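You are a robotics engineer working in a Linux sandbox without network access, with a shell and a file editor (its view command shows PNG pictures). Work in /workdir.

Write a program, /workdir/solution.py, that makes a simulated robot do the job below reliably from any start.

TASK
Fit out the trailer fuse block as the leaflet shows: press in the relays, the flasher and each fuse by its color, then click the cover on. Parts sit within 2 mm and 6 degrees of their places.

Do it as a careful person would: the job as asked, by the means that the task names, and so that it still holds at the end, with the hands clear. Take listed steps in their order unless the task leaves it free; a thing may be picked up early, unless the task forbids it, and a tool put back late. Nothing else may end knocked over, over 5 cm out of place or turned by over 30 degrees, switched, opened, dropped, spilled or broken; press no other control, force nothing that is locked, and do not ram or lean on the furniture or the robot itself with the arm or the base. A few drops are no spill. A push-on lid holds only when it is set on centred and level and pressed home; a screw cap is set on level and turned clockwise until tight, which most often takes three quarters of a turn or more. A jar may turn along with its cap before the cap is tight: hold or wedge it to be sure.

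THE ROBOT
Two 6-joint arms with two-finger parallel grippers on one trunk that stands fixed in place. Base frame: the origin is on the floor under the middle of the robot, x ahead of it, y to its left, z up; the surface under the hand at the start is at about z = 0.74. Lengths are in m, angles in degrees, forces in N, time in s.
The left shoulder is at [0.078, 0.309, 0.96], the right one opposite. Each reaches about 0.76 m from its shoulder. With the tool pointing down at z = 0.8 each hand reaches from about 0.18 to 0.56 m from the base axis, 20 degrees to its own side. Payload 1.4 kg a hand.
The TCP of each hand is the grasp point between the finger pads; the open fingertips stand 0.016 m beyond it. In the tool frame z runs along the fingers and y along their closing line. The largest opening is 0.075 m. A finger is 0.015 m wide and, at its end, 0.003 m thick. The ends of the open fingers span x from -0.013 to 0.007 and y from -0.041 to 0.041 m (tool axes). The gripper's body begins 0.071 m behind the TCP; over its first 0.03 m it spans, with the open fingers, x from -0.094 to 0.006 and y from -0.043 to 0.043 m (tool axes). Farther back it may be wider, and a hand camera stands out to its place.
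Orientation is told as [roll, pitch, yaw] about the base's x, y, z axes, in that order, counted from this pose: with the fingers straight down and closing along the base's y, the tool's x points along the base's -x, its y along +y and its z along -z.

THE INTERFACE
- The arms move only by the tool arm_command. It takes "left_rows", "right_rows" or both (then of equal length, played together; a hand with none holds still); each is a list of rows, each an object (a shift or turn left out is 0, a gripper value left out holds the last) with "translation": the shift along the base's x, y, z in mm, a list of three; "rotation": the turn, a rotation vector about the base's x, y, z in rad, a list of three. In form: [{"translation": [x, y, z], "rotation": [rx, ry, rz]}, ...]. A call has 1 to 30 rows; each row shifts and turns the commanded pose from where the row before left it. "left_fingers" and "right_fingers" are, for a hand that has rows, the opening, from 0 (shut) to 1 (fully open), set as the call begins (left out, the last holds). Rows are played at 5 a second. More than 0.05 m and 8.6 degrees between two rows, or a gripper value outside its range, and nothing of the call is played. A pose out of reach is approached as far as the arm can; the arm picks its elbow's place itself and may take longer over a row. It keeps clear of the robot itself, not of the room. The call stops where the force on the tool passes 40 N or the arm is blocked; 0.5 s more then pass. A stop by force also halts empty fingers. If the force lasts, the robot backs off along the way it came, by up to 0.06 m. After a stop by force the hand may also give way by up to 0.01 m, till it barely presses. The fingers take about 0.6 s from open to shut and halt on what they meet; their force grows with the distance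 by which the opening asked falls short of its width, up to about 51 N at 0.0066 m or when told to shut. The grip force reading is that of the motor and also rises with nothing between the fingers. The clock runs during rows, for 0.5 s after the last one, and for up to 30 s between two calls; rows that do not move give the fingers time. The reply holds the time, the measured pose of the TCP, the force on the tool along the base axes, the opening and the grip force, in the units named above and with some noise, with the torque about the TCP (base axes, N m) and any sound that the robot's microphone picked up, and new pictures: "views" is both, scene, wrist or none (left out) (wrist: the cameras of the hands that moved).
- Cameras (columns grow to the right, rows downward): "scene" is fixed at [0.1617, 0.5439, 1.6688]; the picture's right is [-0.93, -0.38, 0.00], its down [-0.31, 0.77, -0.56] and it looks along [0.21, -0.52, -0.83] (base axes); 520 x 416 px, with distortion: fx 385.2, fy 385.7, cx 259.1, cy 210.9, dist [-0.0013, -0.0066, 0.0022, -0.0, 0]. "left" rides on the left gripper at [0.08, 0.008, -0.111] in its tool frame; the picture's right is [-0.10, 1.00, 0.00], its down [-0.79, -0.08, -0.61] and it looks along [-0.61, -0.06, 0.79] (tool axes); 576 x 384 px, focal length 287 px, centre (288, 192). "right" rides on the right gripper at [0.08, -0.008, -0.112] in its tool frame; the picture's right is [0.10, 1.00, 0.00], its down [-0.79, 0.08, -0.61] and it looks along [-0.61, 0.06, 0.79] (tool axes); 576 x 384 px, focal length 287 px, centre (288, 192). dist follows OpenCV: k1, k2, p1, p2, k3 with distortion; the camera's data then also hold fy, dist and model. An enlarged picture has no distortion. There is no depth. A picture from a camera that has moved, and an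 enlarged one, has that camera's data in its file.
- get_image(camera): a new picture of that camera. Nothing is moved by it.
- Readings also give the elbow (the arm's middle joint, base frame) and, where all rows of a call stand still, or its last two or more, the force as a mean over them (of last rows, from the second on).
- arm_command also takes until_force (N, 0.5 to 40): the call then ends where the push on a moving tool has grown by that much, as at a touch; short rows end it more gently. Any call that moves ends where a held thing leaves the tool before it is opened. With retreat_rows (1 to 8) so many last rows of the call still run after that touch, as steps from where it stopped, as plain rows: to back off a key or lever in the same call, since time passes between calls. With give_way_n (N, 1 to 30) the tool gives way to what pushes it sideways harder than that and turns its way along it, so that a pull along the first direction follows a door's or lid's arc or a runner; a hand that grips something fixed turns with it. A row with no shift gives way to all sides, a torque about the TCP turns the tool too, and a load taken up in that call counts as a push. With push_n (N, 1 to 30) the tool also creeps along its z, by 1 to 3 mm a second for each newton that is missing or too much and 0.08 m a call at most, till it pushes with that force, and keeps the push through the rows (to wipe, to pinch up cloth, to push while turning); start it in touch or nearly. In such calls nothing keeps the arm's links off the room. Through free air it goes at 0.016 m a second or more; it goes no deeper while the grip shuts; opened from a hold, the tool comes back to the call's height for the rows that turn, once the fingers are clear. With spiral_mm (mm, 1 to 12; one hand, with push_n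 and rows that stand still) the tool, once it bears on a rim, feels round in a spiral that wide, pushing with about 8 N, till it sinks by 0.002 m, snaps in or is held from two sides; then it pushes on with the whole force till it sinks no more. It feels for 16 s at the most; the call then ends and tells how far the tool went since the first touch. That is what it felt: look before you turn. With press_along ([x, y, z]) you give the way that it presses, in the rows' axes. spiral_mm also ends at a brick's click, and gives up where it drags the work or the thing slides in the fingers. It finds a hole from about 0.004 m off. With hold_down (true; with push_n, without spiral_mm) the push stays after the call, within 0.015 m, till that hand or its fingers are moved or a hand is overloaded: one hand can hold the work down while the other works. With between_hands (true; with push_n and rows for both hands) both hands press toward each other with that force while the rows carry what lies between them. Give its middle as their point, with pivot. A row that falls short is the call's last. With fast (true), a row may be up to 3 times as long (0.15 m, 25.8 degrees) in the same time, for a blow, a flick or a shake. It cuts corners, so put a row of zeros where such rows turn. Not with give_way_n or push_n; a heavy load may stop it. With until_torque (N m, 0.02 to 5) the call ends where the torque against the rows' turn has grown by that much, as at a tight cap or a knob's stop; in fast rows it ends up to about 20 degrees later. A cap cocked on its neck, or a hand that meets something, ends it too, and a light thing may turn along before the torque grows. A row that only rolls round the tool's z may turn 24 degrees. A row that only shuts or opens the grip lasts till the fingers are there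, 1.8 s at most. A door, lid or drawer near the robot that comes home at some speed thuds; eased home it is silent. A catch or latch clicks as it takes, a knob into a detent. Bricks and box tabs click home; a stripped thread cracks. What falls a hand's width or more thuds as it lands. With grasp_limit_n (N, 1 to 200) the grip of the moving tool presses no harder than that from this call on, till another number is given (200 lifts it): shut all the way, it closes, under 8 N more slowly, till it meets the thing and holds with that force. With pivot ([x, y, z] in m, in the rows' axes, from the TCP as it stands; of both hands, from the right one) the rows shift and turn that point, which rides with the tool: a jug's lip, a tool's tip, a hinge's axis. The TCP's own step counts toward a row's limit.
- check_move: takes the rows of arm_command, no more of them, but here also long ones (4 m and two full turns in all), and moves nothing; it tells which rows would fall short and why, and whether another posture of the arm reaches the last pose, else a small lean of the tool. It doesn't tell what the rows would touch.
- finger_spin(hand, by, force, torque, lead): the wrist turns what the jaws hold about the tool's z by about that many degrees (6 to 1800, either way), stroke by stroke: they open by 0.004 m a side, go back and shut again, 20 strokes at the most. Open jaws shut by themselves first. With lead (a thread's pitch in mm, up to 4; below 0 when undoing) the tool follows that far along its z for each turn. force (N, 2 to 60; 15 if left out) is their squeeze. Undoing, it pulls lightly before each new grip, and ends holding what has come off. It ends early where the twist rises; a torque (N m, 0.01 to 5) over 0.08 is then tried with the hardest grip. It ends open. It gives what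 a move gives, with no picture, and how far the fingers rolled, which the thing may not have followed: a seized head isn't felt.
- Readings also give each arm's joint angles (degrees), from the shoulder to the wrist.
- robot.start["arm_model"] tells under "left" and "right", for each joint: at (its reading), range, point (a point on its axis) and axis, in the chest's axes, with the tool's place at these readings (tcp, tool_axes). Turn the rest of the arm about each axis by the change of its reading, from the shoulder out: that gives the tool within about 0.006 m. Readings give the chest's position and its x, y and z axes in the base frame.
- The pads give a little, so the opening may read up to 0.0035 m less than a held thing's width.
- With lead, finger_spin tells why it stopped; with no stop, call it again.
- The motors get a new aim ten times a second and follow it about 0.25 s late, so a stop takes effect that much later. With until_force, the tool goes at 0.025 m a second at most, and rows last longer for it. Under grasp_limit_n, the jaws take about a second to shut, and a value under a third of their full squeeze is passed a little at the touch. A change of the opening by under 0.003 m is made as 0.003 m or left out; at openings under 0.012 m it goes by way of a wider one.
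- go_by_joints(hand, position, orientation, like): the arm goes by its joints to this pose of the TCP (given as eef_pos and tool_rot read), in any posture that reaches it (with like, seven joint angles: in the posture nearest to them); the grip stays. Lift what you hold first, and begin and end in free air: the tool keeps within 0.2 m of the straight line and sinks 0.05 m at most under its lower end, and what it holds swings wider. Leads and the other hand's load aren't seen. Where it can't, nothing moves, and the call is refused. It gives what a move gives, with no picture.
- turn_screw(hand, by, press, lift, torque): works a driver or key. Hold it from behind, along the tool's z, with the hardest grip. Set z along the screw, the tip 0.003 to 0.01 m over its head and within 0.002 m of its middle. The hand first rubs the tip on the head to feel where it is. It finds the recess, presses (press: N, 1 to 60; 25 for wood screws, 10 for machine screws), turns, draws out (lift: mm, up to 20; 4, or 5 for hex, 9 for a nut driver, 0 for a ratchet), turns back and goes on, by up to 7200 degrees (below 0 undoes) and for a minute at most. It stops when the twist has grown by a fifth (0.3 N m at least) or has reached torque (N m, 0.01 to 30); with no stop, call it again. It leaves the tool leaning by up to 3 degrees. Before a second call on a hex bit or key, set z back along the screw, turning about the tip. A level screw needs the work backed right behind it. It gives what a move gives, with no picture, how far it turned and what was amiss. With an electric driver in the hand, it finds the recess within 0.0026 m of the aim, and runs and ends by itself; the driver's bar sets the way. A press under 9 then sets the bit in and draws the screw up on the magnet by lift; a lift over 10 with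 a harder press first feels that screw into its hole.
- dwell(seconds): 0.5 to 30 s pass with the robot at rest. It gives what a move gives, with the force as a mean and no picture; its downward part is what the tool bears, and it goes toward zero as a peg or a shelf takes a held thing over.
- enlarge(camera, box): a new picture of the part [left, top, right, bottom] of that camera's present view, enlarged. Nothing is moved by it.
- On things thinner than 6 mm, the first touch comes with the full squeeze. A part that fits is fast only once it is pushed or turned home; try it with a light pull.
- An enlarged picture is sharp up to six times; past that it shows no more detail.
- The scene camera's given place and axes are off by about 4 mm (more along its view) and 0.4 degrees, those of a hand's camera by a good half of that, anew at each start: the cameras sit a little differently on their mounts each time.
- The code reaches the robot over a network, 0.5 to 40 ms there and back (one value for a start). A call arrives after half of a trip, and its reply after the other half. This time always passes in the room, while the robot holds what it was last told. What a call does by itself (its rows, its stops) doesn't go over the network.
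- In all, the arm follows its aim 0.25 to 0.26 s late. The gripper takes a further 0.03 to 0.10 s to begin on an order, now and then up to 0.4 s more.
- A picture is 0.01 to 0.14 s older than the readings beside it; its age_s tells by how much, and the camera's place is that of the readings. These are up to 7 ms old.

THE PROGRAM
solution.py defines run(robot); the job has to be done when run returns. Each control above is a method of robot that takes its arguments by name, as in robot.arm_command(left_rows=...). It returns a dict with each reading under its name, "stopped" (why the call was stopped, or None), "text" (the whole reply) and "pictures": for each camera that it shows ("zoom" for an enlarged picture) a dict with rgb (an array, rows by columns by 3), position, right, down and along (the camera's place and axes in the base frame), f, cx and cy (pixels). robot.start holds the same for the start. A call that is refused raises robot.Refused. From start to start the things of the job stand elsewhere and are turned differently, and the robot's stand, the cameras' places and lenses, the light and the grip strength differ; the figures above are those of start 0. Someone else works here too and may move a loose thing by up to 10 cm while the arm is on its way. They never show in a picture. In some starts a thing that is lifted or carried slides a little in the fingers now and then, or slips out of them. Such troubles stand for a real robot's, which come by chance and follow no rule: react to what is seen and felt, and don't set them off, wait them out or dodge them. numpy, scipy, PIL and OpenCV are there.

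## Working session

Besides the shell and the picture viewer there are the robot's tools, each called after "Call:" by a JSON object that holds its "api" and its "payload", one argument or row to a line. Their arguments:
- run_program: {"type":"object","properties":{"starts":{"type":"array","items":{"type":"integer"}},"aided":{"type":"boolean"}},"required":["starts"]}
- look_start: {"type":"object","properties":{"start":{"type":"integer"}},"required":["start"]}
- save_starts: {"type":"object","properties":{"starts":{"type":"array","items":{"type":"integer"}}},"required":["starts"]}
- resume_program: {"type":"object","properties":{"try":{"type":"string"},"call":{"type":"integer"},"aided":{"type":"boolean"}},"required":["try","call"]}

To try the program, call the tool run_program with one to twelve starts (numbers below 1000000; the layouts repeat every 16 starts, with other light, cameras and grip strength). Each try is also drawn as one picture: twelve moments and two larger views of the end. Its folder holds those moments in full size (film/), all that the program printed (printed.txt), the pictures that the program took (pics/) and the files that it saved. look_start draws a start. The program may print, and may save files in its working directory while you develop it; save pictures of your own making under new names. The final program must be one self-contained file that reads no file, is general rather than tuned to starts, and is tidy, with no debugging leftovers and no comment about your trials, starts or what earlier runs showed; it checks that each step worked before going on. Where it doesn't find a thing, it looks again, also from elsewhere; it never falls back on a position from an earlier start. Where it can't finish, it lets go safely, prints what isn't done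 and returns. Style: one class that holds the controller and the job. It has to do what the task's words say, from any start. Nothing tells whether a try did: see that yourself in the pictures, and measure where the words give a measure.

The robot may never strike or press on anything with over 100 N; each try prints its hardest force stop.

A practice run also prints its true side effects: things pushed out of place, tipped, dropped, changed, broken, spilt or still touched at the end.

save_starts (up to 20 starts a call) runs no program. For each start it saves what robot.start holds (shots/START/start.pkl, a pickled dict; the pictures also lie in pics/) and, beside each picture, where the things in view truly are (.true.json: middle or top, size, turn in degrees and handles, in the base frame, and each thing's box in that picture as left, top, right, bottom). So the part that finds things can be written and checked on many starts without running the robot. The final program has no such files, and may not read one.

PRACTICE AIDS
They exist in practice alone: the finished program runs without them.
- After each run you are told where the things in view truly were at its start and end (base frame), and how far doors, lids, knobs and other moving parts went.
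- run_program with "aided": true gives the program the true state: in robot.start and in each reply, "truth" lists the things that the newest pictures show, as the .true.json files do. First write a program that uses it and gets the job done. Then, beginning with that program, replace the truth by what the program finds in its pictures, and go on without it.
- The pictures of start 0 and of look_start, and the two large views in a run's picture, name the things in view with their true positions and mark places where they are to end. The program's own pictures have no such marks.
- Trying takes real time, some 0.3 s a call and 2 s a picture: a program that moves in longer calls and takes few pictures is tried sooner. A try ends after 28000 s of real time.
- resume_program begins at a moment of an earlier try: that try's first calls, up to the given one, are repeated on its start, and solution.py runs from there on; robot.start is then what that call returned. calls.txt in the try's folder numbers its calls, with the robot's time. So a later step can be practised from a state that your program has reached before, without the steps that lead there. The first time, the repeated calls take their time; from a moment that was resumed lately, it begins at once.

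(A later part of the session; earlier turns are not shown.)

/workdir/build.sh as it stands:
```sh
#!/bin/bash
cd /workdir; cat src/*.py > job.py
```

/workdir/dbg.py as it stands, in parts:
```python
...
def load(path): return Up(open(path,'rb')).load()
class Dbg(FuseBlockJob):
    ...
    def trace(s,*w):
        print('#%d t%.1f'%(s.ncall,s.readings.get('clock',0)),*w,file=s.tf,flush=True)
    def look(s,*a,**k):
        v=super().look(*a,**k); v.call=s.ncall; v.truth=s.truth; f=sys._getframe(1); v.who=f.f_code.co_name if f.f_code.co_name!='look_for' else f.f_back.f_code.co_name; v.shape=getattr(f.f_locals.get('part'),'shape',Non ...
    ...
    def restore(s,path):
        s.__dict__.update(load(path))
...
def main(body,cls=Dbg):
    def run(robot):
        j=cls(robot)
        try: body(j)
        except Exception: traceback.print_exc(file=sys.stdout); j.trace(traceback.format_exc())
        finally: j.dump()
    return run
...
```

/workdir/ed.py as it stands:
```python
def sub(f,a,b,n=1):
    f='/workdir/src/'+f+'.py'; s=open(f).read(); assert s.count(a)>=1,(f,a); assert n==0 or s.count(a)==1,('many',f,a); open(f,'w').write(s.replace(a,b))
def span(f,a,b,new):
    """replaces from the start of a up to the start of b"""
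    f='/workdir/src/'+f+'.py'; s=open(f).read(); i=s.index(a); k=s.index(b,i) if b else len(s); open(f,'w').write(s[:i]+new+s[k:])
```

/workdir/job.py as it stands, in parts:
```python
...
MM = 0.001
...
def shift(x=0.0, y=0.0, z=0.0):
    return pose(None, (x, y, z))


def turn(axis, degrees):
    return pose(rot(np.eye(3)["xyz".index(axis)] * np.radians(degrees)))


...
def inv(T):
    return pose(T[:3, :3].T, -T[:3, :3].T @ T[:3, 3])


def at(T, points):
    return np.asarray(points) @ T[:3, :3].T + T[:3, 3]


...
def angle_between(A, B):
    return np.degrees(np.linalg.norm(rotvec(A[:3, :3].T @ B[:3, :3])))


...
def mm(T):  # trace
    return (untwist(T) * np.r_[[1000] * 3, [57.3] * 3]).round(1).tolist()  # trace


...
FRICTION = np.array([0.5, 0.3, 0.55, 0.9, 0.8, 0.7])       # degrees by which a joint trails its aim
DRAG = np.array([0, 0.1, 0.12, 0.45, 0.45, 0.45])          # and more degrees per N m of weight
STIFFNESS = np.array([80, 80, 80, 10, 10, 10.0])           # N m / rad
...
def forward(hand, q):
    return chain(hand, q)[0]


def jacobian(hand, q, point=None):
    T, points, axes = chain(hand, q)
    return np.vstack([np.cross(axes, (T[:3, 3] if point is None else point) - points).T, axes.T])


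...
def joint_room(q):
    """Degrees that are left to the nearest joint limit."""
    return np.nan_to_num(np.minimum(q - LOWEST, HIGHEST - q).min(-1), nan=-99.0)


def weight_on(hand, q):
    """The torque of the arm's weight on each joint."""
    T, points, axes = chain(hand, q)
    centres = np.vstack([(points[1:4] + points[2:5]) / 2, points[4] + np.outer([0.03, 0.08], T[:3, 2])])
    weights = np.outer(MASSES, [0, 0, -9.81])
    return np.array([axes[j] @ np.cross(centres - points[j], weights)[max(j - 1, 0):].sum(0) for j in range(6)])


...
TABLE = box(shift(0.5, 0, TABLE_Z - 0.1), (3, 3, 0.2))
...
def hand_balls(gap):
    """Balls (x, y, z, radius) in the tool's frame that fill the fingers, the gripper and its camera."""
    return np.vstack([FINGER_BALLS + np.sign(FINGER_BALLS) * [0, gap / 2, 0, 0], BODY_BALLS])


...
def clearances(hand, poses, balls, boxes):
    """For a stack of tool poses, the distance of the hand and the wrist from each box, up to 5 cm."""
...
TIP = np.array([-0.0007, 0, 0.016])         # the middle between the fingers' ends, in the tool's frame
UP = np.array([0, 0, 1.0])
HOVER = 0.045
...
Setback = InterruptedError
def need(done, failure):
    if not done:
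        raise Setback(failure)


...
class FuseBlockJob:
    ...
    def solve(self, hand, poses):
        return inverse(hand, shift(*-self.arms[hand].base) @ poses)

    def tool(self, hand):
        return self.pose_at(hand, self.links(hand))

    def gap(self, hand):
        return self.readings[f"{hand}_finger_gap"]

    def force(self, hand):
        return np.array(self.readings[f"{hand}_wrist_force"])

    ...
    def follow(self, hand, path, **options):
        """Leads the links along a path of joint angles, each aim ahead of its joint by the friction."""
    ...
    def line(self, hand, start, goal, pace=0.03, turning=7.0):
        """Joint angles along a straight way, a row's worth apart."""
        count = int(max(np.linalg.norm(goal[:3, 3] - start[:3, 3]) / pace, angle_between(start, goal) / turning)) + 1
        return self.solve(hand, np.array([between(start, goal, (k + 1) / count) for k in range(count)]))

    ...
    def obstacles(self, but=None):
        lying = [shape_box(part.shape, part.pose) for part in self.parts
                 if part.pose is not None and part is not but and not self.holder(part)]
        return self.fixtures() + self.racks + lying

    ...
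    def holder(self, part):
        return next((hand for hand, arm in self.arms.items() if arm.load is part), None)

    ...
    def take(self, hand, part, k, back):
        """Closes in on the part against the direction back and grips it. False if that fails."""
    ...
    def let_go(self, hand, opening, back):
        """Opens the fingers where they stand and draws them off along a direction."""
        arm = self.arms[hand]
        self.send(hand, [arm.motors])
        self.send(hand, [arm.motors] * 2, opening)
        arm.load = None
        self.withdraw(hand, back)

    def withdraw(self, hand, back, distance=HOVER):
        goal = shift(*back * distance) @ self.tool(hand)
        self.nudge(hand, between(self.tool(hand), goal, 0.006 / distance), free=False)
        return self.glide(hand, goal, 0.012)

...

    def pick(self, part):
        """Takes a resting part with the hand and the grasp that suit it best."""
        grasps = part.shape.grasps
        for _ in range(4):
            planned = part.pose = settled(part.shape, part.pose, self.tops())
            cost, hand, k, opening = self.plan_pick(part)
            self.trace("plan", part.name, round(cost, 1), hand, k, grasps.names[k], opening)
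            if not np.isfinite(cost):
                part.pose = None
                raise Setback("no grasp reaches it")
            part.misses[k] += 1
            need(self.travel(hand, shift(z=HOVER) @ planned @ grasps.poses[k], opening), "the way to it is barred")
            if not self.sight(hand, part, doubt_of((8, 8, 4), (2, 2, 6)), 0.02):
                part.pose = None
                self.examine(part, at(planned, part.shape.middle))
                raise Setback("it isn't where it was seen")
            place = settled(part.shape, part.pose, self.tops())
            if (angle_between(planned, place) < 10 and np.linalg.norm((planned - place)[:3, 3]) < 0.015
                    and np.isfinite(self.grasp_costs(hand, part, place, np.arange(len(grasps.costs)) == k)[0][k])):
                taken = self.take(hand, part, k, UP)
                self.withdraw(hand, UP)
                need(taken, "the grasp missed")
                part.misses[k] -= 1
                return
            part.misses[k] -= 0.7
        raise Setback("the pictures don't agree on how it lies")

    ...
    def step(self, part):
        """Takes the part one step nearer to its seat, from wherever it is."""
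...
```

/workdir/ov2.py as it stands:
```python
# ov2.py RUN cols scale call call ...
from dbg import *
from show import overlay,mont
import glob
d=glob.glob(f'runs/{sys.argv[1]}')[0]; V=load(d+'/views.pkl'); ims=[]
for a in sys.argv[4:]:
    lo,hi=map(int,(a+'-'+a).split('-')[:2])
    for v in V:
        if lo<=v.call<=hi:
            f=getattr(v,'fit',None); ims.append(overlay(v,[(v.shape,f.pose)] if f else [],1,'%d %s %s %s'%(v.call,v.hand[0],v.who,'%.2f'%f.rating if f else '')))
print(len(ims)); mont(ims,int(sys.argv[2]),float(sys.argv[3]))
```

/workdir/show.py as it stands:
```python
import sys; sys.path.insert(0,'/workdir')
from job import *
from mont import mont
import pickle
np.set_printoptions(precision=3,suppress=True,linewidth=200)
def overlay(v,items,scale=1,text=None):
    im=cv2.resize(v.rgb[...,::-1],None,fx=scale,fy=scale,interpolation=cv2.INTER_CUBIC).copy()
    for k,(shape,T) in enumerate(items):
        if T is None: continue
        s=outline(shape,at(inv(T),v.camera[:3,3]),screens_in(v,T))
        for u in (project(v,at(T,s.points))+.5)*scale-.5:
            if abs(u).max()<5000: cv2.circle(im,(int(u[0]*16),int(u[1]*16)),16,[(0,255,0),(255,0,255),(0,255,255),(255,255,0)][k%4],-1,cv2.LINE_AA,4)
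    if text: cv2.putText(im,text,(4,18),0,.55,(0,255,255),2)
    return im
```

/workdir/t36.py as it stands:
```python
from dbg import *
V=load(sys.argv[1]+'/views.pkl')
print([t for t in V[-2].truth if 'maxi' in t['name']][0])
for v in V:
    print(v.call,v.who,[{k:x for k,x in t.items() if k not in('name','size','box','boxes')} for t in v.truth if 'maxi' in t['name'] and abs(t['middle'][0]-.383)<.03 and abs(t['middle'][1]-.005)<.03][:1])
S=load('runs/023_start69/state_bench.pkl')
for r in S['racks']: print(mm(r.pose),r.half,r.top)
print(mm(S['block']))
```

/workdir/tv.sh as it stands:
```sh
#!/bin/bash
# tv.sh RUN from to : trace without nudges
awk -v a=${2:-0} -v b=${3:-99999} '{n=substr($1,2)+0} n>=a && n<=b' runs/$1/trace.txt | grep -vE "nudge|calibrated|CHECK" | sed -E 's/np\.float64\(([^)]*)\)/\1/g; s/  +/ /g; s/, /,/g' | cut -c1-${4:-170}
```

```bash
cd /workdir; sed -i "s/'middle'/'centre'/g" t36.py; python3 t36.py runs/024_start69 | cut -c1-400; grep -n "RACK_HEIGHT" src/f_bench.py | head -2
```

```text
{'name': 'maxi fuse', 'centre': [0.289, 0.106, 0.744], 'size': [0.009, 0.029, 0.034], 'yaw': 0.0, 'tilt': 88, 'foot_top_z': [0.739, 0.749]}
3 sight [{'centre': [0.383, 0.005, 0.763], 'yaw': -85.0, 'tilt': 0, 'foot_top_z': [0.746, 0.78]}]
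5 sight [{'centre': [0.383, 0.005, 0.763], 'yaw': -85.0, 'tilt': 0, 'foot_top_z': [0.746, 0.78]}]
8 sight [{'centre': [0.383, 0.005, 0.763], 'yaw': -85.0, 'tilt': 0, 'foot_top_z': [0.746, 0.78]}]
22 body [{'centre': [0.383, 0.004, 0.764], 'yaw': -86.0, 'tilt': 1, 'foot_top_z': [0.747, 0.781]}]
30 body [{'centre': [0.383, 0.004, 0.765], 'yaw': -85.0, 'tilt': 1, 'foot_top_z': [0.748, 0.783]}]
38 body [{'centre': [0.383, 0.004, 0.766], 'yaw': -85.0, 'tilt': 0, 'foot_top_z': [0.749, 0.783]}]
45 body [{'centre': [0.383, 0.003, 0.767], 'yaw': -87.0, 'tilt': 5, 'foot_top_z': [0.749, 0.785]}]
[361.5, 63.6, 748.8, 0.0, 0.0, 0.3] [0.024 0.125 0.009] 0.757765785584551
[481.3, 90.2, 748.8, 0.0, 0.0, 0.3] [0.023 0.095 0.009] 0.757765785584551
[496.8, -175.7, 776.8, 0.0, 0.0, 0.3]
5:RACK_HEIGHT, CELL = 0.018, 0.002
6:RACK_SIZES = ((0.048, 0.25, RACK_HEIGHT), (0.046, 0.19, RACK_HEIGHT))
```

```bash
cd /workdir; cat > solution.py <<'EOF'
import sys; sys.path.insert(0,'/workdir')
from dbg import *
def body(j):
    j.restore('/workdir/runs/023_start69/state_bench.pkl')
    part=[p for p in j.parts if p.name.startswith('purple')][0]
    j.withdraw=lambda *a,**k: None
    j.pick(part); del j.withdraw
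    h=j.holder(part); arm=j.arms[h]; T0=j.tool(h); P=T0@arm.held
    def state(tag):
        j.look(h,(j.tool(h)@arm.held)[:3,3],3)
        t=[(t['centre'],t['tilt'],t['foot_top_z']) for t in j.truth or [] if 'maxi' in t['name'] and abs(t['centre'][0]-.383)<.03 and abs(t['centre'][1]-.005)<.05]
        j.trace(tag,mm(inv(P)@j.tool(h)@arm.held),j.force(h),j.readings[h+'_ft_torque'],j.gap(h),t[:1])
    def to(a,up):
        s=np.sign(a)*4*MM
        return shift(z=up)@P@shift(y=-s)@turn('x',a)@shift(y=s)@inv(arm.held)
    for s in(1,-1):
        j.trace(s,[(a,round(float(joint_room(j.solve(h,to(s*a,0))))),clearances(h,to(s*a,0)[None],hand_balls(.008),[TABLE]+j.obstacles(part)).min().round(3)) for a in (30,45,60,75)])
    for a in (15,30,45,60,0):
        j.follow(h,j.line(h,j.tool(h),to(a,0.015),turning=4)); state(f'x{a}')
        if (j.tool(h)@arm.held)[2,3]-P[2,3]>0.016: break
    j.withdraw(h,UP); state('end')
run=main(body)
EOF
```

```text
(no output)
```

Call:
{"api": "resume_program", "payload": {
  "try": "023_start69",
  "call": 105,
  "aided": true
}}

```text
start 69: the program ran to its end; ended at 191 s after 25 calls; force stops 0; side effects: fuse winch is still touched; picture: runs/025_start69/film.png
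truly, at the start (base frame, m): maxi fuse middle [0.289, 0.106, 0.744], turned 0.0 degrees; maxi fuse middle [0.365, 0.227, 0.744], turned -142.0 degrees; maxi fuse middle [0.384, -0.112, 0.744], turned 73.0 degrees; maxi fuse middle [0.428, 0.125, 0.744], turned -14.0 degrees; maxi fuse middle [0.305, 0.205, 0.744], turned -102.0 degrees; maxi fuse middle [0.383, 0.005, 0.763], turned -85.0 degrees; cube relay middle [0.469, 0.228, 0.754], turned -165.0 degrees; cube relay middle [0.584, 0.11, 0.754], turned -156.0 degrees; flasher can middle [0.533, 0.024, 0.755], turned -105.0 degrees; fuse cover middle [0.422, -0.45, 0.776], turned -18.0 degrees
truly, at the end (base frame, m): maxi fuse middle [0.289, 0.106, 0.744], turned 0.0 degrees; maxi fuse middle [0.384, -0.112, 0.744], turned 73.0 degrees; maxi fuse middle [0.428, 0.125, 0.744], turned -14.0 degrees; maxi fuse middle [0.305, 0.205, 0.744], turned -102.0 degrees; maxi fuse middle [0.383, 0.003, 0.765], turned -86.0 degrees; cube relay middle [0.469, 0.228, 0.754], turned -165.0 degrees; cube relay middle [0.584, 0.11, 0.754], turned -156.0 degrees; flasher can middle [0.533, 0.024, 0.755], turned -105.0 degrees; fuse cover middle [0.363, -0.525, 0.776], turned -19.0 degrees; fuse leaflet middle [0.76, 0.043, 0.873], turned -90.0 degrees
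real 31 s
```

```bash
cd /workdir; ./tv.sh 025_start69 11 999 260 | tail -32; python3 ov2.py 025_start69 3 0.7 12-99
```

```text
#11 t176.5 approach right 0 [-0.4 -0.6 0.5]
#12 t177.6 shut right 0.0082 off [-0.3,0.5,0.6,0.1,0.1,0.2]
#12 t177.6 1 [(30,53,0.005),(45,46,0.003),(60,36,0.001),(75,7,-0.012)]
#12 t177.6 -1 [(30,21,0.005),(45,-99,0.004),(60,-99,0.002),(75,-99,-0.025)]
#14 t179.0 x15 [0.9,-0.1,2.4,12.9,-1.0,0.1] [ 2.7 6.9 -0.5] [-0.7,-0.14,-0.15] 0.0085 [([0.383,0.002,0.763],10,[0.745,0.781])]
#16 t180.6 x30 [0.9,0.5,4.3,26.9,-1.6,-0.2] [ 2.3 11. -0.6] [-1.24,-0.17,-0.4] 0.0105 [([0.383,0.001,0.763],15,[0.746,0.781])]
#18 t182.2 x45 [0.6,1.2,6.2,41.6,-1.7,-0.2] [ 1.3 11. -3. ] [-1.18,-0.13,-0.38] 0.0133 [([0.383,0.0,0.764],17,[0.746,0.781])]
#20 t184.4 x60 [0.4,1.6,9.9,57.2,-1.1,-0.1] [-0.5 5.8 0.5] [-1.0,-0.11,-0.26] 0.0156 [([0.383,0.0,0.764],17,[0.746,0.782])]
#22 t188.6 x0 [-1.4,-1.6,10.3,0.3,0.7,-1.0] [-0.5 -1.7 -2. ] [0.05,0.32,0.04] 0.0078 [([0.383,0.003,0.765],3,[0.747,0.782])]
#25 t190.8 end [-2.8,-1.6,13.6,0.1,1.0,-0.9] [ 4.8 1.7 -29.6] [0.14,0.01,0.09] 0.0078 [([0.383,0.003,0.765],3,[0.747,0.782])]
6
```

View /workdir/v/a.png

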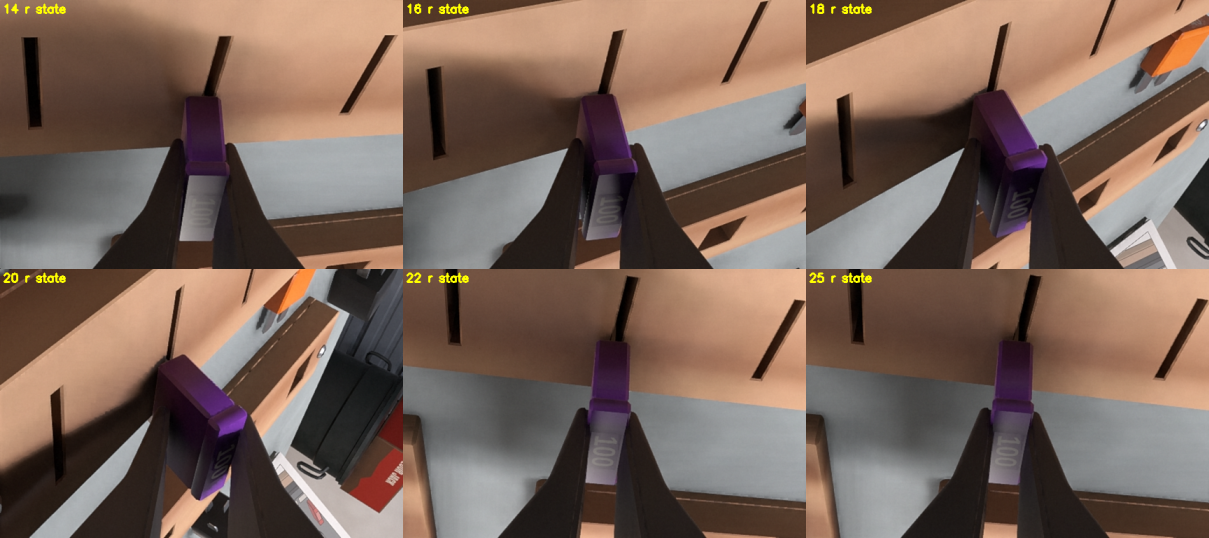

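```bash
cd /workdir; python3 - <<'EOF'
from ed import *
sub('q_act','''                taken = self.take(hand, part, k, UP)
                self.withdraw(hand, UP)
                need(taken, "the grasp missed")
                part.misses[k] -= 1
                return
''','''                if not self.take(hand, part, k, UP):
                    self.withdraw(hand, UP)
                    raise Setback("the grasp missed")
                part.misses[k] -= 1
                return self.lift(hand, part, opening)
''')
sub('q_act','''    def pick(self, part):''','''    def lift(self, hand, part, opening):
        """Lifts the gripped part. If it is wedged, rocks it under the pull, and lets go before the fingers slip off."""
        arm, start = self.arms[hand], self.tool(hand)

        def rise():
            return at(self.tool(hand), TIP)[2] - at(start, TIP)[2]

        self.withdraw(hand, UP)
        first, lying = rise(), start @ arm.held
        for _ in range(8):
            self.trace("rise", round(rise(), 4), self.force(hand), self.gap(hand))
            if rise() > 0.6 * HOVER:
                return
            rocking = self.solve(hand, np.array([shift(z=0.9 * HOVER) @ lying @ turn("x", angle) @ inv(arm.held)
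                                                 for angle in (7, 12, 4, -4, -12, -12, -4, 4, 12, 12, 4, -4, -12, -12, -4, 0, 0)]))
            if rise() > first + 0.007 or np.isnan(rocking).any() or not self.follow(hand, rocking):
                break
        self.let_go(hand, opening, UP)
        raise Setback("it is wedged fast")

    def pick(self, part):''')
EOF
./build.sh; cat > solution.py <<'EOF'
import sys; sys.path.insert(0,'/workdir')
from dbg import *
def body(j):
    j.restore('/workdir/runs/023_start69/state_bench.pkl')
    part=[p for p in j.parts if p.name.startswith('purple')][0]
    for k in range(10):
        try: j.step(part)
        except Setback as e: j.trace('SETBACK',e)
        t=[(t['centre'],t['tilt'],t['foot_top_z']) for t in j.truth or [] if 'maxi' in t['name'] and abs(t['centre'][0]-.383)<.03 and abs(t['centre'][1]-.005)<.05]
        j.trace('truth',t)
        if part.seated: break
run=main(body)
EOF
```

```text
(no output)
```

Call:
{"api": "resume_program", "payload": {
  "try": "023_start69",
  "call": 105,
  "aided": true
}}

```text
start 69: the program ran to its end; ended at 336 s after 123 calls; force stops 0; side effects: none; picture: runs/026_start69/film.png
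truly, at the start (base frame, m): maxi fuse middle [0.289, 0.106, 0.744], turned 0.0 degrees; maxi fuse middle [0.365, 0.227, 0.744], turned -142.0 degrees; maxi fuse middle [0.384, -0.112, 0.744], turned 73.0 degrees; maxi fuse middle [0.428, 0.125, 0.744], turned -14.0 degrees; maxi fuse middle [0.305, 0.205, 0.744], turned -102.0 degrees; maxi fuse middle [0.383, 0.005, 0.763], turned -85.0 degrees; cube relay middle [0.469, 0.228, 0.754], turned -165.0 degrees; cube relay middle [0.584, 0.11, 0.754], turned -156.0 degrees; flasher can middle [0.533, 0.024, 0.755], turned -105.0 degrees; fuse cover middle [0.422, -0.45, 0.776], turned -18.0 degrees
truly, at the end (base frame, m): maxi fuse middle [0.289, 0.106, 0.744], turned 0.0 degrees; maxi fuse middle [0.384, -0.112, 0.744], turned 73.0 degrees; maxi fuse middle [0.305, 0.205, 0.744], turned -102.0 degrees; maxi fuse middle [0.477, -0.265, 0.781], turned -90.0 degrees; cube relay middle [0.584, 0.11, 0.754], turned -156.0 degrees; flasher can middle [0.533, 0.024, 0.755], turned -105.0 degrees; fuse cover middle [0.363, -0.525, 0.776], turned -19.0 degrees; motor leaflet middle [0.716, -0.4, 0.873], turned 90.0 degrees; fuse leaflet middle [0.76, 0.043, 0.873], turned -90.0 degrees
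real 188 s
```

```bash
cd /workdir; ./tv.sh 026_start69 0 999 160 | grep -v "approach\|travel\|fresh\|pins" | head -90
```

```text
#0 t161.0 plan purple fuse 0.2 right 6 [ 0. 20. 0. 8. 0.] 0.0229
#3 t170.8 sight purple fuse right (0.71,[2.2,0.8,0.4,0.9,-0.3,0.1])
#5 t172.8 sight purple fuse right (0.66,[-0.2,0.3,-0.4,0.7,-0.2,0.1])
#8 t174.5 sight purple fuse right (0.63,[0.3,-0.1,0.3,0.3,-0.0,0.0])
#15 t180.4 shut right 0.0082 off [-0.6,1.0,-0.3,-0.2,-0.1,0.1]
#17 t182.5 rise 0.0031 [ 5.3 2.1 -24.6] 0.0082
#18 t187.3 rise 0.0065 [ 6.1 5.4 -13.5] 0.0082
#19 t192.1 rise 0.0097 [ 5. 4.1 -10.3] 0.0078
#20 t196.8 rise 0.0132 [ 2.6 3.8 -8.1] 0.0078
#24 t200.7 SETBACK it is wedged fast
#24 t200.7 truth [([0.383,0.004,0.765],1,[0.748,0.782])]
#24 t200.7 plan purple fuse 0.2 right 6 [ 0. 20. 0. 8. 0.] 0.0229
#26 t202.9 sight purple fuse right (0.71,[-0.2,-0.7,2.4,1.3,-0.4,-0.5])
#28 t204.8 sight purple fuse right (0.69,[-0.3,0.1,-0.1,-0.1,-0.2,-0.1])
#31 t206.4 sight purple fuse right (0.67,[0.2,-0.5,0.1,0.3,-0.0,0.2])
#36 t210.8 shut right 0.0082 off [-0.6,-0.2,-0.0,0.1,0.1,-0.1]
#38 t212.9 rise 0.0036 [ 4.7 2.1 -30.6] 0.0082
#39 t217.7 rise 0.0053 [ 5.6 5.6 -10.6] 0.0082
#40 t222.4 rise 0.0079 [ 5. 4. -11.3] 0.0078
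#41 t227.2 rise 0.0107 [ 4.9 4.9 -10.5] 0.0078
#45 t231.0 SETBACK it is wedged fast
#45 t231.0 truth [([0.383,0.003,0.767],1,[0.75,0.784])]
#45 t231.0 plan purple fuse 0.2 right 6 [ 0. 20. 0. 8. 0.] 0.0229
#47 t233.2 sight purple fuse right (0.72,[0.0,0.1,4.3,1.8,-0.4,-1.5])
#49 t235.2 sight purple fuse right (0.71,[-0.4,0.4,-0.1,0.4,-0.1,0.1])
#52 t236.8 sight purple fuse right None
#56 t240.3 shut right 0.0082 off [-1.1,-1.1,-0.2,0.1,0.0,0.3]
#58 t242.5 rise 0.0029 [ 5.5 1.9 -31.2] 0.0082
#59 t247.3 rise 0.0043 [ 6.3 4.9 -11.8] 0.0082
#60 t252.0 rise 0.0059 [ 6. 4.7 -11.8] 0.0082
#61 t256.8 rise 0.0069 [ 5. 4.2 -10.3] 0.0082
#62 t261.6 rise 0.0074 [ 4.8 4.3 -10.7] 0.0082
#63 t266.5 rise 0.0081 [ 5.9 4.7 -10.2] 0.0078
#64 t271.5 rise 0.0087 [ 4.9 4.3 -10.2] 0.0078
#65 t276.2 rise 0.0091 [ 5.2 4.1 -9.3] 0.0078
#70 t285.0 SETBACK it is wedged fast
#70 t285.0 truth [([0.383,0.003,0.771],3,[0.753,0.789])]
#70 t285.0 plan purple fuse 0.2 right 6 [ 0. 20. 0. 8. 0.] 0.0229
#72 t287.3 sight purple fuse right (0.71,[0.5,-0.7,9.3,2.1,-0.7,0.4])
#74 t289.3 sight purple fuse right (0.63,[1.0,0.9,0.4,0.9,-0.2,0.3])
#78 t291.7 sight purple fuse right (0.51,[-0.6,0.6,-1.3,1.3,-0.0,0.1])
#84 t296.7 shut right 0.0082 off [0.1,0.9,-0.2,-0.0,-0.0,0.1]
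#86 t298.9 rise 0.0036 [ 4.6 3.2 -28.4] 0.0082
#87 t303.6 rise 0.0035 [ 6.1 4.7 -12.5] 0.0082
#88 t308.4 rise 0.004 [ 6. 5.8 -12.9] 0.0082
#89 t313.2 rise 0.0345 [ 1.6 1.7 -0.5] 0.0082
#89 t313.2 truth [([0.38,0.0,0.805],4,[0.787,0.823])]
#90 t313.2 hold right None None
#90 t313.2 seating [0.1 inf] [0.0229 0. ]
#92 t315.9 marks 1 (202,125) 207
#92 t315.9 seat [0.4,2.2,-0.8,-0.0,0.2,0.3]
#93 t315.9 hold right (0.47,[-0.7,0.0,14.7,-0.1,-1.8,-0.2]) (0.57,[-1.3,0.2,15.6,-0.4,-4.9,-0.5])
#97 t318.5 marks 1 (173,98) 173
#97 t318.5 seat [0.2,-2.1,0.1,-0.0,-0.0,-0.3]
#100 t320.2 marks 1 (159,85) 162
#100 t320.2 seat [-0.2,-0.6,0.2,-0.0,-0.0,-0.0]
#103 t321.8 marks 1 (168,94) 176
#103 t321.8 seat [0.3,0.5,1.2,-0.1,-0.1,0.1]
#106 t323.4 marks 1 (149,76) 156
#106 t323.4 seat [-0.3,0.1,-1.5,-0.0,0.1,-0.0]
#110 t326.8 push 4 [ 0.2 -0.7 5.8] 0.0082 False
#111 t327.8 push 7 [ 1.2 0.2 11. ] 0.0082 False
#112 t327.8 marks 1 (126,57) 129
#112 t327.8 seat [-0.6,0.5,-1.4,0.1,0.3,-0.0]
#113 t327.8 hold right (0.59,[-0.3,-0.2,15.4,0.4,-0.5,0.0]) (0.61,[0.1,-0.3,14.9,0.6,0.1,0.0])
#113 t327.8 entered? [ 1.7 0.1 -8.6]
#114 t328.9 push 10 [-0.2 -0.6 14.3] 0.0082 False
#115 t329.9 ['heard: snap']
#115 t329.9 push 13 [ 0.4 -0.4 16.3] 0.0082 True
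#116 t330.8 push 16 [ 0.3 0.2 21. ] 0.0082 True
#122 t336.2 marks 1 (218,127) 220
#122 t336.2 seat [1.3,-0.7,2.8,-0.1,-0.4,0.1]
#123 t336.2 seated? purple fuse (0.74,[-0.2,-0.1,0.0,-0.2,-0.4,-0.2])
#123 t336.2 truth []
```

```bash
cd /workdir; sed -i 's/shift(z=0.9 \* HOVER) @ lying/shift(z=HOVER) @ lying/' src/q_act.py; cat t35.py; python3 t35.py | head -70; head -5 runs/024_start69/calls.txt; sed -n 118,124p runs/024_start69/calls.txt | cut -c1-400
```

```text
from dbg import *
import re,glob
R=[]
for d in sorted(glob.glob('runs/02[23]*')):
    V=load(d+'/views.pkl'); L=open(d+'/trace.txt').read().split('\n')
    for i,l in enumerate(L):
        w=l.split()
        if len(w)>3 and w[2]=='push' and float(w[3])>=10:
            n=int(w[0][1:]); q=[v.motors for v in V if v.hand=='right' and v.call<=n][-1]; F=float(w[3]); T=forward('right',q)
            J=jacobian('right',q,at(T,[0,0,.035])); way=np.clip(np.degrees(np.linalg.solve(J,[0,0,-MM,0,0,0]))/.01,-1,1)
            dq=np.degrees(-J[2]*F/STIFFNESS)+way*(FRICTION+DRAG*abs(weight_on('right',q))); A=forward('right',q+dq)
            R.append((np.linalg.norm(A[:3,3]-T[:3,3])*1000,angle_between(A,T),abs(dq).max(),'blocked' in L[i-1],F,T[0,3]))
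R=np.array(R)
for k in range(3):
    print('ok max',np.sort(R[R[:,3]==0,k])[-6:].round(1),'blocked min',np.sort(R[R[:,3]==1,k])[:6].round(1))
print(R[R[:,3]==1].round(2)[:12])
ok max [140.5 141.6 145.  146.  148.1 160.2] blocked min [122.1 135.9 136.1 141.6 153.1 155.2]
ok max [22.8 23.1 24.  24.3 24.3 25.3] blocked min [19.7 21.6 22.  22.6 23.9 24.5]
ok max [12.  12.4 12.5 14.8 14.9 17.3] blocked min [ 7.6 10.4 10.6 10.8 10.9 11.4]
[[136.09  21.55  10.89   1.    31.     0.47]
 [135.88  22.01  10.79   1.    31.     0.47]
 [155.24  24.51  10.65   1.    16.     0.57]
 [179.07  28.84  12.88   1.    19.     0.57]
 [178.49  28.61  19.61   1.    25.     0.57]
 [157.3   25.61  13.52   1.    19.     0.57]
 [178.33  29.44  15.65   1.    22.     0.57]
 [199.06  33.27  17.78   1.    25.     0.57]
 [158.37  25.75  13.22   1.    19.     0.57]
 [179.54  29.6   15.3    1.    22.     0.57]
 [200.39  33.45  17.39   1.    25.     0.57]
 [153.14  23.94  10.39   1.    16.     0.62]]
1 0.8 s go_by_joints
2 2.7 s arm_command
3 3.5 s go_by_joints
4 5.4 s arm_command
5 5.5 s get_image
118 181.6 s arm_command
119 185.2 s arm_command
120 188.7 s arm_command
121 190.4 s arm_command
122 191.1 s go_by_joints
123 192.7 s arm_command
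124 194.0 s arm_command
```

```bash
cd /workdir; cat > t37.py <<'EOF'
from dbg import *
import re,glob
R=[]
for d in sorted(glob.glob('runs/02[23]*')):
    V=load(d+'/views.pkl'); L=open(d+'/trace.txt').read().split('\n'); fresh=False
    for i,l in enumerate(L):
        w=l.split()
        if len(w)>3 and w[2]=='push':
            b=any('blocked' in x and x.split()[0]==w[0] for x in L[i-2:i])
            if float(w[3])>=10:
                n=int(w[0][1:]); q=[v.motors for v in V if v.hand=='right' and v.call<=n][-1]; F=float(w[3]); T=forward('right',q)
                J=jacobian('right',q,at(T,[0,0,.035])); way=np.clip(np.degrees(np.linalg.solve(J,[0,0,-MM,0,0,0]))/.01,-1,1)
                dq=np.degrees(-J[2]*F/STIFFNESS)+way*(FRICTION+DRAG*abs(weight_on('right',q))); A=forward('right',q+dq)
                R.append((b,fresh,np.linalg.norm(A[:3,3]-T[:3,3])*1000,angle_between(A,T),F,T[0,3],*dq,float(d[-2:]),'True' in l))
            fresh=b
R=np.array(R); R=R[R[:,1]==0]
for r in R[np.argsort(-R[:,2])][:34]: print(*['%6.1f'%x if k!=5 else '%.2f'%x for k,x in enumerate(r)])
EOF
python3 t37.py
```

```text
   1.0    0.0  178.5   28.6   25.0 0.57    0.0   10.9    6.2    4.4   19.6   -0.8   66.0    0.0
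   0.0    0.0  160.2   25.3   22.0 0.57    0.0    9.8    5.6    3.7   17.3   -0.7   66.0    0.0
   1.0    0.0  158.6   25.8   19.0 0.62    0.0    8.9    5.5    8.4  -12.5    0.1   79.0    1.0
   1.0    0.0  158.4   25.7   19.0 0.57    0.0    8.9    5.5    8.1   13.2   -0.5   66.0    0.0
   1.0    0.0  157.3   25.6   19.0 0.57   -0.0    8.9    5.4    7.8   13.5   -0.4   66.0    0.0
   1.0    0.0  155.2   24.5   16.0 0.57   -0.0    8.2    5.4   10.6   -2.7   -0.5   66.0    1.0
   1.0    0.0  153.1   23.9   16.0 0.62   -0.0    8.1    5.3   10.4   -2.5    0.2   79.0    1.0
   0.0    0.0  148.1   24.0   19.0 0.57   -0.0    8.6    5.1    5.7   14.8   -0.5   66.0    1.0
   0.0    0.0  146.0   24.3   16.0 0.57    0.0    7.4    5.2   11.7   -2.6    0.1   64.0    1.0
   0.0    0.0  145.0   24.3   19.0 0.54   -0.0    8.6    5.8    9.7   -1.8   -0.5   66.0    1.0
   1.0    0.0  141.6   22.6   13.0 0.62    0.0    6.6    4.6   11.4   -0.4    0.1   79.0    0.0
   0.0    0.0  141.6   22.0   19.0 0.57    0.0    8.6    5.0    3.1   14.9   -0.6   66.0    0.0
   0.0    0.0  137.2   21.9   16.0 0.62    0.0    7.7    4.8    6.9  -10.5    0.1   79.0    1.0
   0.0    0.0  136.9   21.9   16.0 0.57    0.0    7.7    4.8    6.6   11.1   -0.4   66.0    0.0
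   1.0    0.0  136.1   21.6   31.0 0.47    0.0   10.9    6.7    3.9    0.2   -0.2   65.0    0.0
   0.0    0.0  136.0   21.8   16.0 0.57   -0.0    7.7    4.8    6.4   11.4   -0.4   66.0    0.0
   1.0    0.0  135.9   22.0   31.0 0.47    0.0   10.8    6.8    4.4    0.4   -0.2   65.0    0.0
   0.0    0.0  130.8   20.2   13.0 0.57   -0.0    6.9    4.6    8.4   -2.2   -0.4   66.0    0.0
   0.0    0.0  129.1   19.7   13.0 0.62   -0.0    6.9    4.5    8.2   -2.1    0.2   79.0    0.0
   0.0    0.0  128.5   20.0   16.0 0.52    0.0    7.8    5.0    7.0   -2.0   -0.4   66.0    1.0
   0.0    0.0  128.1   20.4   16.0 0.57   -0.0    7.5    4.5    4.6   12.4   -0.4   66.0    1.0
   0.0    0.0  125.8   22.8   19.0 0.47    0.0    6.7    5.2   10.9   -0.1   -0.3   70.0    1.0
   0.0    0.0  125.8   20.6   16.0 0.54   -0.0    7.5    5.1    8.0   -1.5   -0.4   66.0    1.0
   0.0    0.0  124.9   19.6   28.0 0.47    0.0   10.0    6.2    3.4    0.2   -0.2   65.0    0.0
   0.0    0.0  124.7   20.0   28.0 0.47    0.0    9.9    6.3    3.9    0.4   -0.2   65.0    0.0
   0.0    0.0  122.8   18.8   16.0 0.57    0.0    7.5    4.4    2.4   12.5   -0.5   66.0    0.0
   0.0    0.0  122.5   20.0   13.0 0.57    0.0    6.2    4.4    9.2   -2.1    0.1   64.0    1.0
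   1.0    0.0  122.1   19.7   16.0 0.60    0.0    7.6    5.0    7.0   -1.1    0.1   79.0    1.0
   0.0    0.0  119.0   18.5   16.0 0.57    0.0    7.5    4.8    6.1   -1.7    0.1   79.0    1.0
   0.0    0.0  117.1   17.6   19.0 0.52   -0.0    8.4    5.1    4.0   -1.3   -0.0   65.0    1.0
   0.0    0.0  115.5   18.1   13.0 0.62    0.0    6.6    4.1    5.3   -8.5    0.1   79.0    0.0
   0.0    0.0  115.2   18.0   13.0 0.57    0.0    6.6    4.1    5.2    9.0   -0.3   66.0    0.0
   0.0    0.0  115.0   19.4   16.0 0.52   -0.0    6.6    4.7    8.1   -0.8   -0.1   65.0    1.0
   0.0    0.0  114.8   19.0   19.0 0.52    0.0    7.6    5.1    6.3   -1.4    0.2   69.0    1.0
```

```bash
cd /workdir; cat > t38.py <<'EOF'
# t38.py RUN name lo hi : truth of a part at each view
from dbg import *
V=load('runs/'+sys.argv[1]+'/views.pkl'); last=None
for v in V:
    if int(sys.argv[3])<=v.call<=int(sys.argv[4]):
        x=[(t['centre'],t['yaw'],t['tilt']) for t in v.truth if sys.argv[2] in t['name']]
        if len(sys.argv)>5: x=[a for a in x if np.linalg.norm(np.array(a[0])-v.tool[:3,3])<.07]
        if x!=last: print(v.call,v.who,x)
        last=x
EOF
python3 t38.py 023_start66 flasher 240 434; ./tv.sh 023_start66 241 300 130 | grep -v "approach\|marks"
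```

```text
240 sight_seat [([0.353, 0.084, 0.755], -111.0, 91)]
257 check_hold [([0.357, 0.089, 0.805], -121.0, 91)]
259 sight_seat [([0.576, -0.082, 0.83], -85.0, 0)]
264 sight_seat [([0.58, -0.08, 0.816], -85.0, 1)]
267 sight_seat [([0.572, -0.082, 0.797], -85.0, 2)]
270 sight_seat [([0.57, -0.08, 0.805], -85.0, 2)]
273 sight_seat [([0.574, -0.081, 0.8], -85.0, 2)]
279 sight_seat [([0.576, -0.08, 0.793], -85.0, 2)]
290 check_hold [([0.576, -0.08, 0.82], -85.0, 3)]
292 sight_seat [([0.577, -0.081, 0.808], -84.0, 2)]
295 sight_seat [([0.575, -0.08, 0.795], -84.0, 2)]
301 sight_seat [([0.576, -0.08, 0.793], -84.0, 3)]
305 check_hold [([0.574, -0.08, 0.804], -84.0, 3)]
309 sight_seat [([0.574, -0.08, 0.805], -84.0, 3)]
315 sight_seat [([0.574, -0.073, 0.797], -81.0, 21)]
318 check_hold [([0.574, -0.073, 0.797], -81.0, 22)]
320 sight_seat [([0.597, -0.086, 0.836], -90.0, 3)]
323 sight_seat [([0.577, -0.078, 0.802], -89.0, 2)]
326 sight_seat [([0.574, -0.048, 0.808], -88.0, 2)]
329 sight_seat [([0.577, -0.046, 0.801], -90.0, 1)]
332 sight_seat [([0.574, -0.045, 0.806], -90.0, 2)]
335 sight_seat [([0.577, -0.044, 0.802], -90.0, 2)]
341 sight_seat [([0.577, -0.045, 0.797], -90.0, 1)]
354 check_hold [([0.577, -0.045, 0.814], -88.0, 4)]
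356 sight_seat [([0.579, -0.046, 0.813], -90.0, 0)]
359 sight_seat [([0.574, -0.05, 0.797], -90.0, 2)]
365 sight_seat [([0.581, -0.046, 0.797], -91.0, 1)]
369 check_hold [([0.581, -0.046, 0.809], -91.0, 1)]
371 sight_seat [([0.579, -0.045, 0.813], -90.0, 0)]
374 sight_seat [([0.574, -0.045, 0.801], -90.0, 1)]
377 sight_seat [([0.572, -0.046, 0.806], -90.0, 0)]
380 sight_seat [([0.577, -0.045, 0.802], -90.0, 0)]
383 sight_seat [([0.578, -0.045, 0.811], -90.0, 1)]
386 sight_seat [([0.575, -0.046, 0.801], -90.0, 1)]
392 sight_seat [([0.579, -0.044, 0.797], -90.0, 0)]
405 check_hold [([0.577, -0.045, 0.814], -89.0, 1)]
406 check_hold [([0.576, -0.045, 0.814], -89.0, 1)]
408 sight_seat [([0.574, -0.082, 0.836], -89.0, 1)]
413 sight_seat [([0.577, -0.081, 0.811], -89.0, 1)]
416 sight_seat [([0.573, -0.081, 0.798], -89.0, 2)]
422 sight_seat [([0.575, -0.08, 0.787], -89.0, 1)]
433 sight_seat [([0.575, -0.08, 0.786], -89.0, 0)]
#241 t297.2 seated? right relay (0.81,[0.3,-0.1,-0.0,0.1,-1.3,-0.2])
#241 t297.2 plan flasher 5.9 right 748 [270. 55. 0. 11. 0.] 0.034999999999999996
#241 t297.2 travel right [0.358 0.086 0.814] ways 2 rows 12 spare 0.002 0.012 True
#243 t303.1 sight flasher right (0.67,[1.5,2.0,2.7,1.4,-0.2,0.8])
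#243 t303.1 fresh (0.49,[1.5,1.6,2.8,0.2,-1.6,145.4])
#245 t305.6 sight flasher right (0.76,[-0.2,0.7,-0.8,0.3,0.2,0.3])
#248 t307.2 sight flasher right (0.7,[0.4,0.1,-1.4,0.0,-0.1,0.4])
#254 t312.1 shut right 0.0285 off [0.8,0.2,-0.4,-0.1,0.1,0.2]
#257 t314.2 hold right (0.71,[-0.4,-0.2,17.1,-0.4,-0.2,-0.9]) (0.76,[-0.5,0.1,17.3,-4.0,-0.1,-3.2])
#257 t314.2 seating [inf 0.5] [0. 0.044]
#257 t314.2 travel right [ 0.572 -0.09 0.844] ways 1 rows 20 spare 0.000 0.011 True
#259 t320.2 seat [1.8,-0.8,0.6,-0.1,0.5,0.1]
#260 t320.2 hold right (0.74,[-0.2,-0.1,16.8,-0.6,0.2,-1.0]) (0.74,[-0.2,-0.2,16.9,-0.4,0.2,-1.0])
#263 t322.9 pins 0.014 [-4.6 -1.2 18.2]
#264 t322.9 seat [-0.7,0.4,-2.5,-0.0,0.4,0.1]
#265 t324.0 pins 0.009 [-1.4 0.7 9.4]
#266 t324.7 pins 0.005 [3.1 0.1 3.1]
#267 t324.7 seat [0.3,1.3,2.2,0.1,-0.2,0.1]
#268 t325.7 pins 0.002 [-1.8 -2. 8.7]
#269 t326.4 pins 0.014 [5.6 0.3 8.1]
#270 t326.4 seat [-0.2,-0.8,0.6,-0.1,0.1,-0.0]
#271 t327.4 pins 0.009 [-1.6 0.1 10.2]
#272 t328.2 pins 0.005 [1.8 0.6 3.4]
#273 t328.2 seat [0.3,0.5,-0.8,0.1,0.2,-0.1]
#274 t329.1 pins 0.002 [-1.5 -0.5 2.4]
#275 t329.9 pins -0.001 [-0.8 -1.6 0.1]
#276 t330.6 pins -0.004 [-2.1 -0.8 0.8]
#277 t331.7 push 4 [-1. 0. 7.4] 0.0285 False
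#278 t332.7 push 7 [-0.5 -0.9 10.7] 0.0285 False
#279 t332.7 seat False
#280 t332.7 hold right None None
#280 t332.7 entered? [ 0.8 0.3 -8.5]
#281 t334.0 push 10 [-0.4 -1.3 14.7] 0.0285 False
#282 t334.9 push 13 [-1.8 -0.9 17.5] 0.0285 False
#283 t335.9 push 16 [-2.2 -0.9 21. ] 0.0285 False
#284 t336.8 push 19 [-1.4 -1.2 23.7] 0.0285 False
#285 t337.7 push 22 [-2.1 -0.7 26.9] 0.0285 False
#286 t338.8 stopped right stopped in row 2 (right hand): the arm was blocked; the commanded pose is now the measured one []
#286 t338.8 push 25 [-1.5 -0.6 3.6] 0.0285 False
#290 t341.8 hold right (0.76,[-0.3,-0.2,17.0,0.5,0.2,-0.0]) (0.78,[-0.4,-0.1,17.1,0.7,0.2,0.1])
#291 t343.0 pins 0.014 [-1.8 0.2 12.1]
#292 t343.0 seat [-1.4,0.4,-3.0,-0.2,0.1,0.0]
#293 t343.9 pins 0.009 [0.3 0.9 6.6]
#294 t344.8 pins 0.005 [0.1 0.2 0.1]
#295 t344.8 seat [0.7,-0.3,0.4,0.0,-0.2,0.1]
#296 t345.8 pins 0.002 [ 0.5 -0. -0.9]
#297 t346.6 pins -0.001 [ 0.7 -0. -0.7]
#298 t347.3 pins -0.004 [-0.2 -0.4 -1.9]
#299 t348.2 push 4 [-0.4 -1.8 6.7] 0.0285 False
#300 t349.1 push 7 [ 2.1 -1.8 12.3] 0.0285 False
```

```bash
cd /workdir; ./tv.sh 023_start66 301 330 130 | grep -v "approach"; python3 ov2.py 023_start66 3 0.7 279-280 301-302 315 318 320 323
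```

```text
#301 t349.1 marks 0 None 173
#301 t349.1 seat False
#302 t349.1 hold right (0.33,[-0.1,-0.0,16.7,0.3,0.2,0.1]) (0.44,[-8.2,0.6,12.5,-0.3,-9.9,-0.9])
#302 t349.1 entered? [ 0.5 -5.7 4.2]
#305 t351.8 hold right (0.24,[3.3,-0.2,16.6,-0.7,-3.6,-0.9]) (0.35,[4.7,-0.1,14.9,1.8,-12.0,1.3])
#305 t351.8 pins 0.014 [ 1.5 -7.1 17.9]
#306 t351.8 marks 2 (136,47) 174
#306 t351.8 seat [0.5,1.1,2.7,0.1,-0.1,0.2]
#306 t351.8 pins 0.009 [ 1.9 -6.1 15.2]
#306 t351.8 pins 0.005 [ 1.9 -6.1 15.2]
#307 t351.8 marks 1 (138,49) 169
#307 t351.8 seat [0.0,-0.2,-0.4,-0.0,-0.0,0.1]
#307 t351.8 pins 0.002 [ 1.9 -6.3 15.7]
#307 t351.8 pins 0.014 [ 1.9 -6.3 15.7]
#308 t351.8 marks 5 (134,46) 177
#308 t351.8 seat [0.0,-0.1,-0.1,0.0,-0.0,-0.1]
#308 t351.8 pins 0.009 [ 1.9 -6.3 15.8]
#308 t351.8 pins 0.005 [ 1.9 -6.3 15.8]
#309 t351.8 marks 1 (139,50) 169
#309 t351.8 seat [-0.1,-0.0,-0.1,0.0,-0.0,-0.0]
#309 t351.8 pins 0.002 [ 1.8 -6.4 15.9]
#309 t351.8 pins 0.014 [ 1.8 -6.4 15.9]
#310 t351.8 marks 5 (134,45) 177
#310 t351.8 seat [0.0,-0.0,-0.0,-0.0,-0.0,-0.0]
#310 t351.8 pins 0.009 [ 1.8 -6.4 15.9]
#310 t351.8 pins 0.005 [ 1.8 -6.4 15.9]
#311 t351.8 marks 1 (137,48) 169
#311 t351.8 seat [-0.0,0.0,-0.1,-0.0,-0.0,-0.0]
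#311 t351.8 pins 0.002 [ 1.8 -6.4 15.9]
#311 t351.8 pins -0.001 [ 1.8 -6.4 15.9]
#312 t354.3 pins -0.004 [-14.1 -14.1 21.2]
#313 t355.8 push 4 [3.2 2.3 0.6] 0.0285 False
#314 t356.9 push 7 [-3.6 -1.6 0.6] 0.0285 False
#315 t356.9 marks 1 (179,74) 200
#315 t356.9 seat [6.3,-1.4,4.5,0.0,-0.4,-0.4]
#316 t356.9 hold right (0.27,[-0.3,-0.4,16.2,-2.0,0.7,-2.8]) (0.68,[5.4,-0.8,16.0,-3.5,22.2,-2.5])
#316 t356.9 entered? [0.2 1.9 4.7]
#318 t358.0 hold right (0.79,[-1.2,0.4,17.6,-2.5,1.7,-1.4]) (0.81,[-1.3,0.4,17.8,-2.6,1.8,-1.4])
#319 t359.4 pins 0.014 [ 1.4 9.9 17.5]
#320 t359.4 marks 0 None 198
#320 t359.4 seat False
#321 t360.5 pins 0.009 [ 2.4 -0.5 8.5]
#322 t361.3 pins 0.005 [ 5. -0.8 0.1]
#323 t361.3 marks 1 (110,35) 198
#323 t361.3 seat [-5.9,31.6,-5.2,0.1,0.4,0.0]
#324 t362.4 pins 0.002 [ 2.3 -2.6 1.6]
#325 t363.5 pins 0.014 [ 1.5 0.6 14.2]
#326 t363.5 marks 2 (121,48) 190
#326 t363.5 seat [0.0,2.3,2.0,0.0,0.2,0.1]
#327 t364.5 pins 0.009 [-0.4 1.9 9. ]
#328 t365.3 pins 0.005 [-1. 0.6 3.2]
#329 t365.3 marks 2 (114,44) 189
#329 t365.3 seat [-0.9,0.7,-2.9,-0.1,0.2,0.1]
#330 t366.3 pins 0.002 [-2.7 0.6 3.6]
8
```

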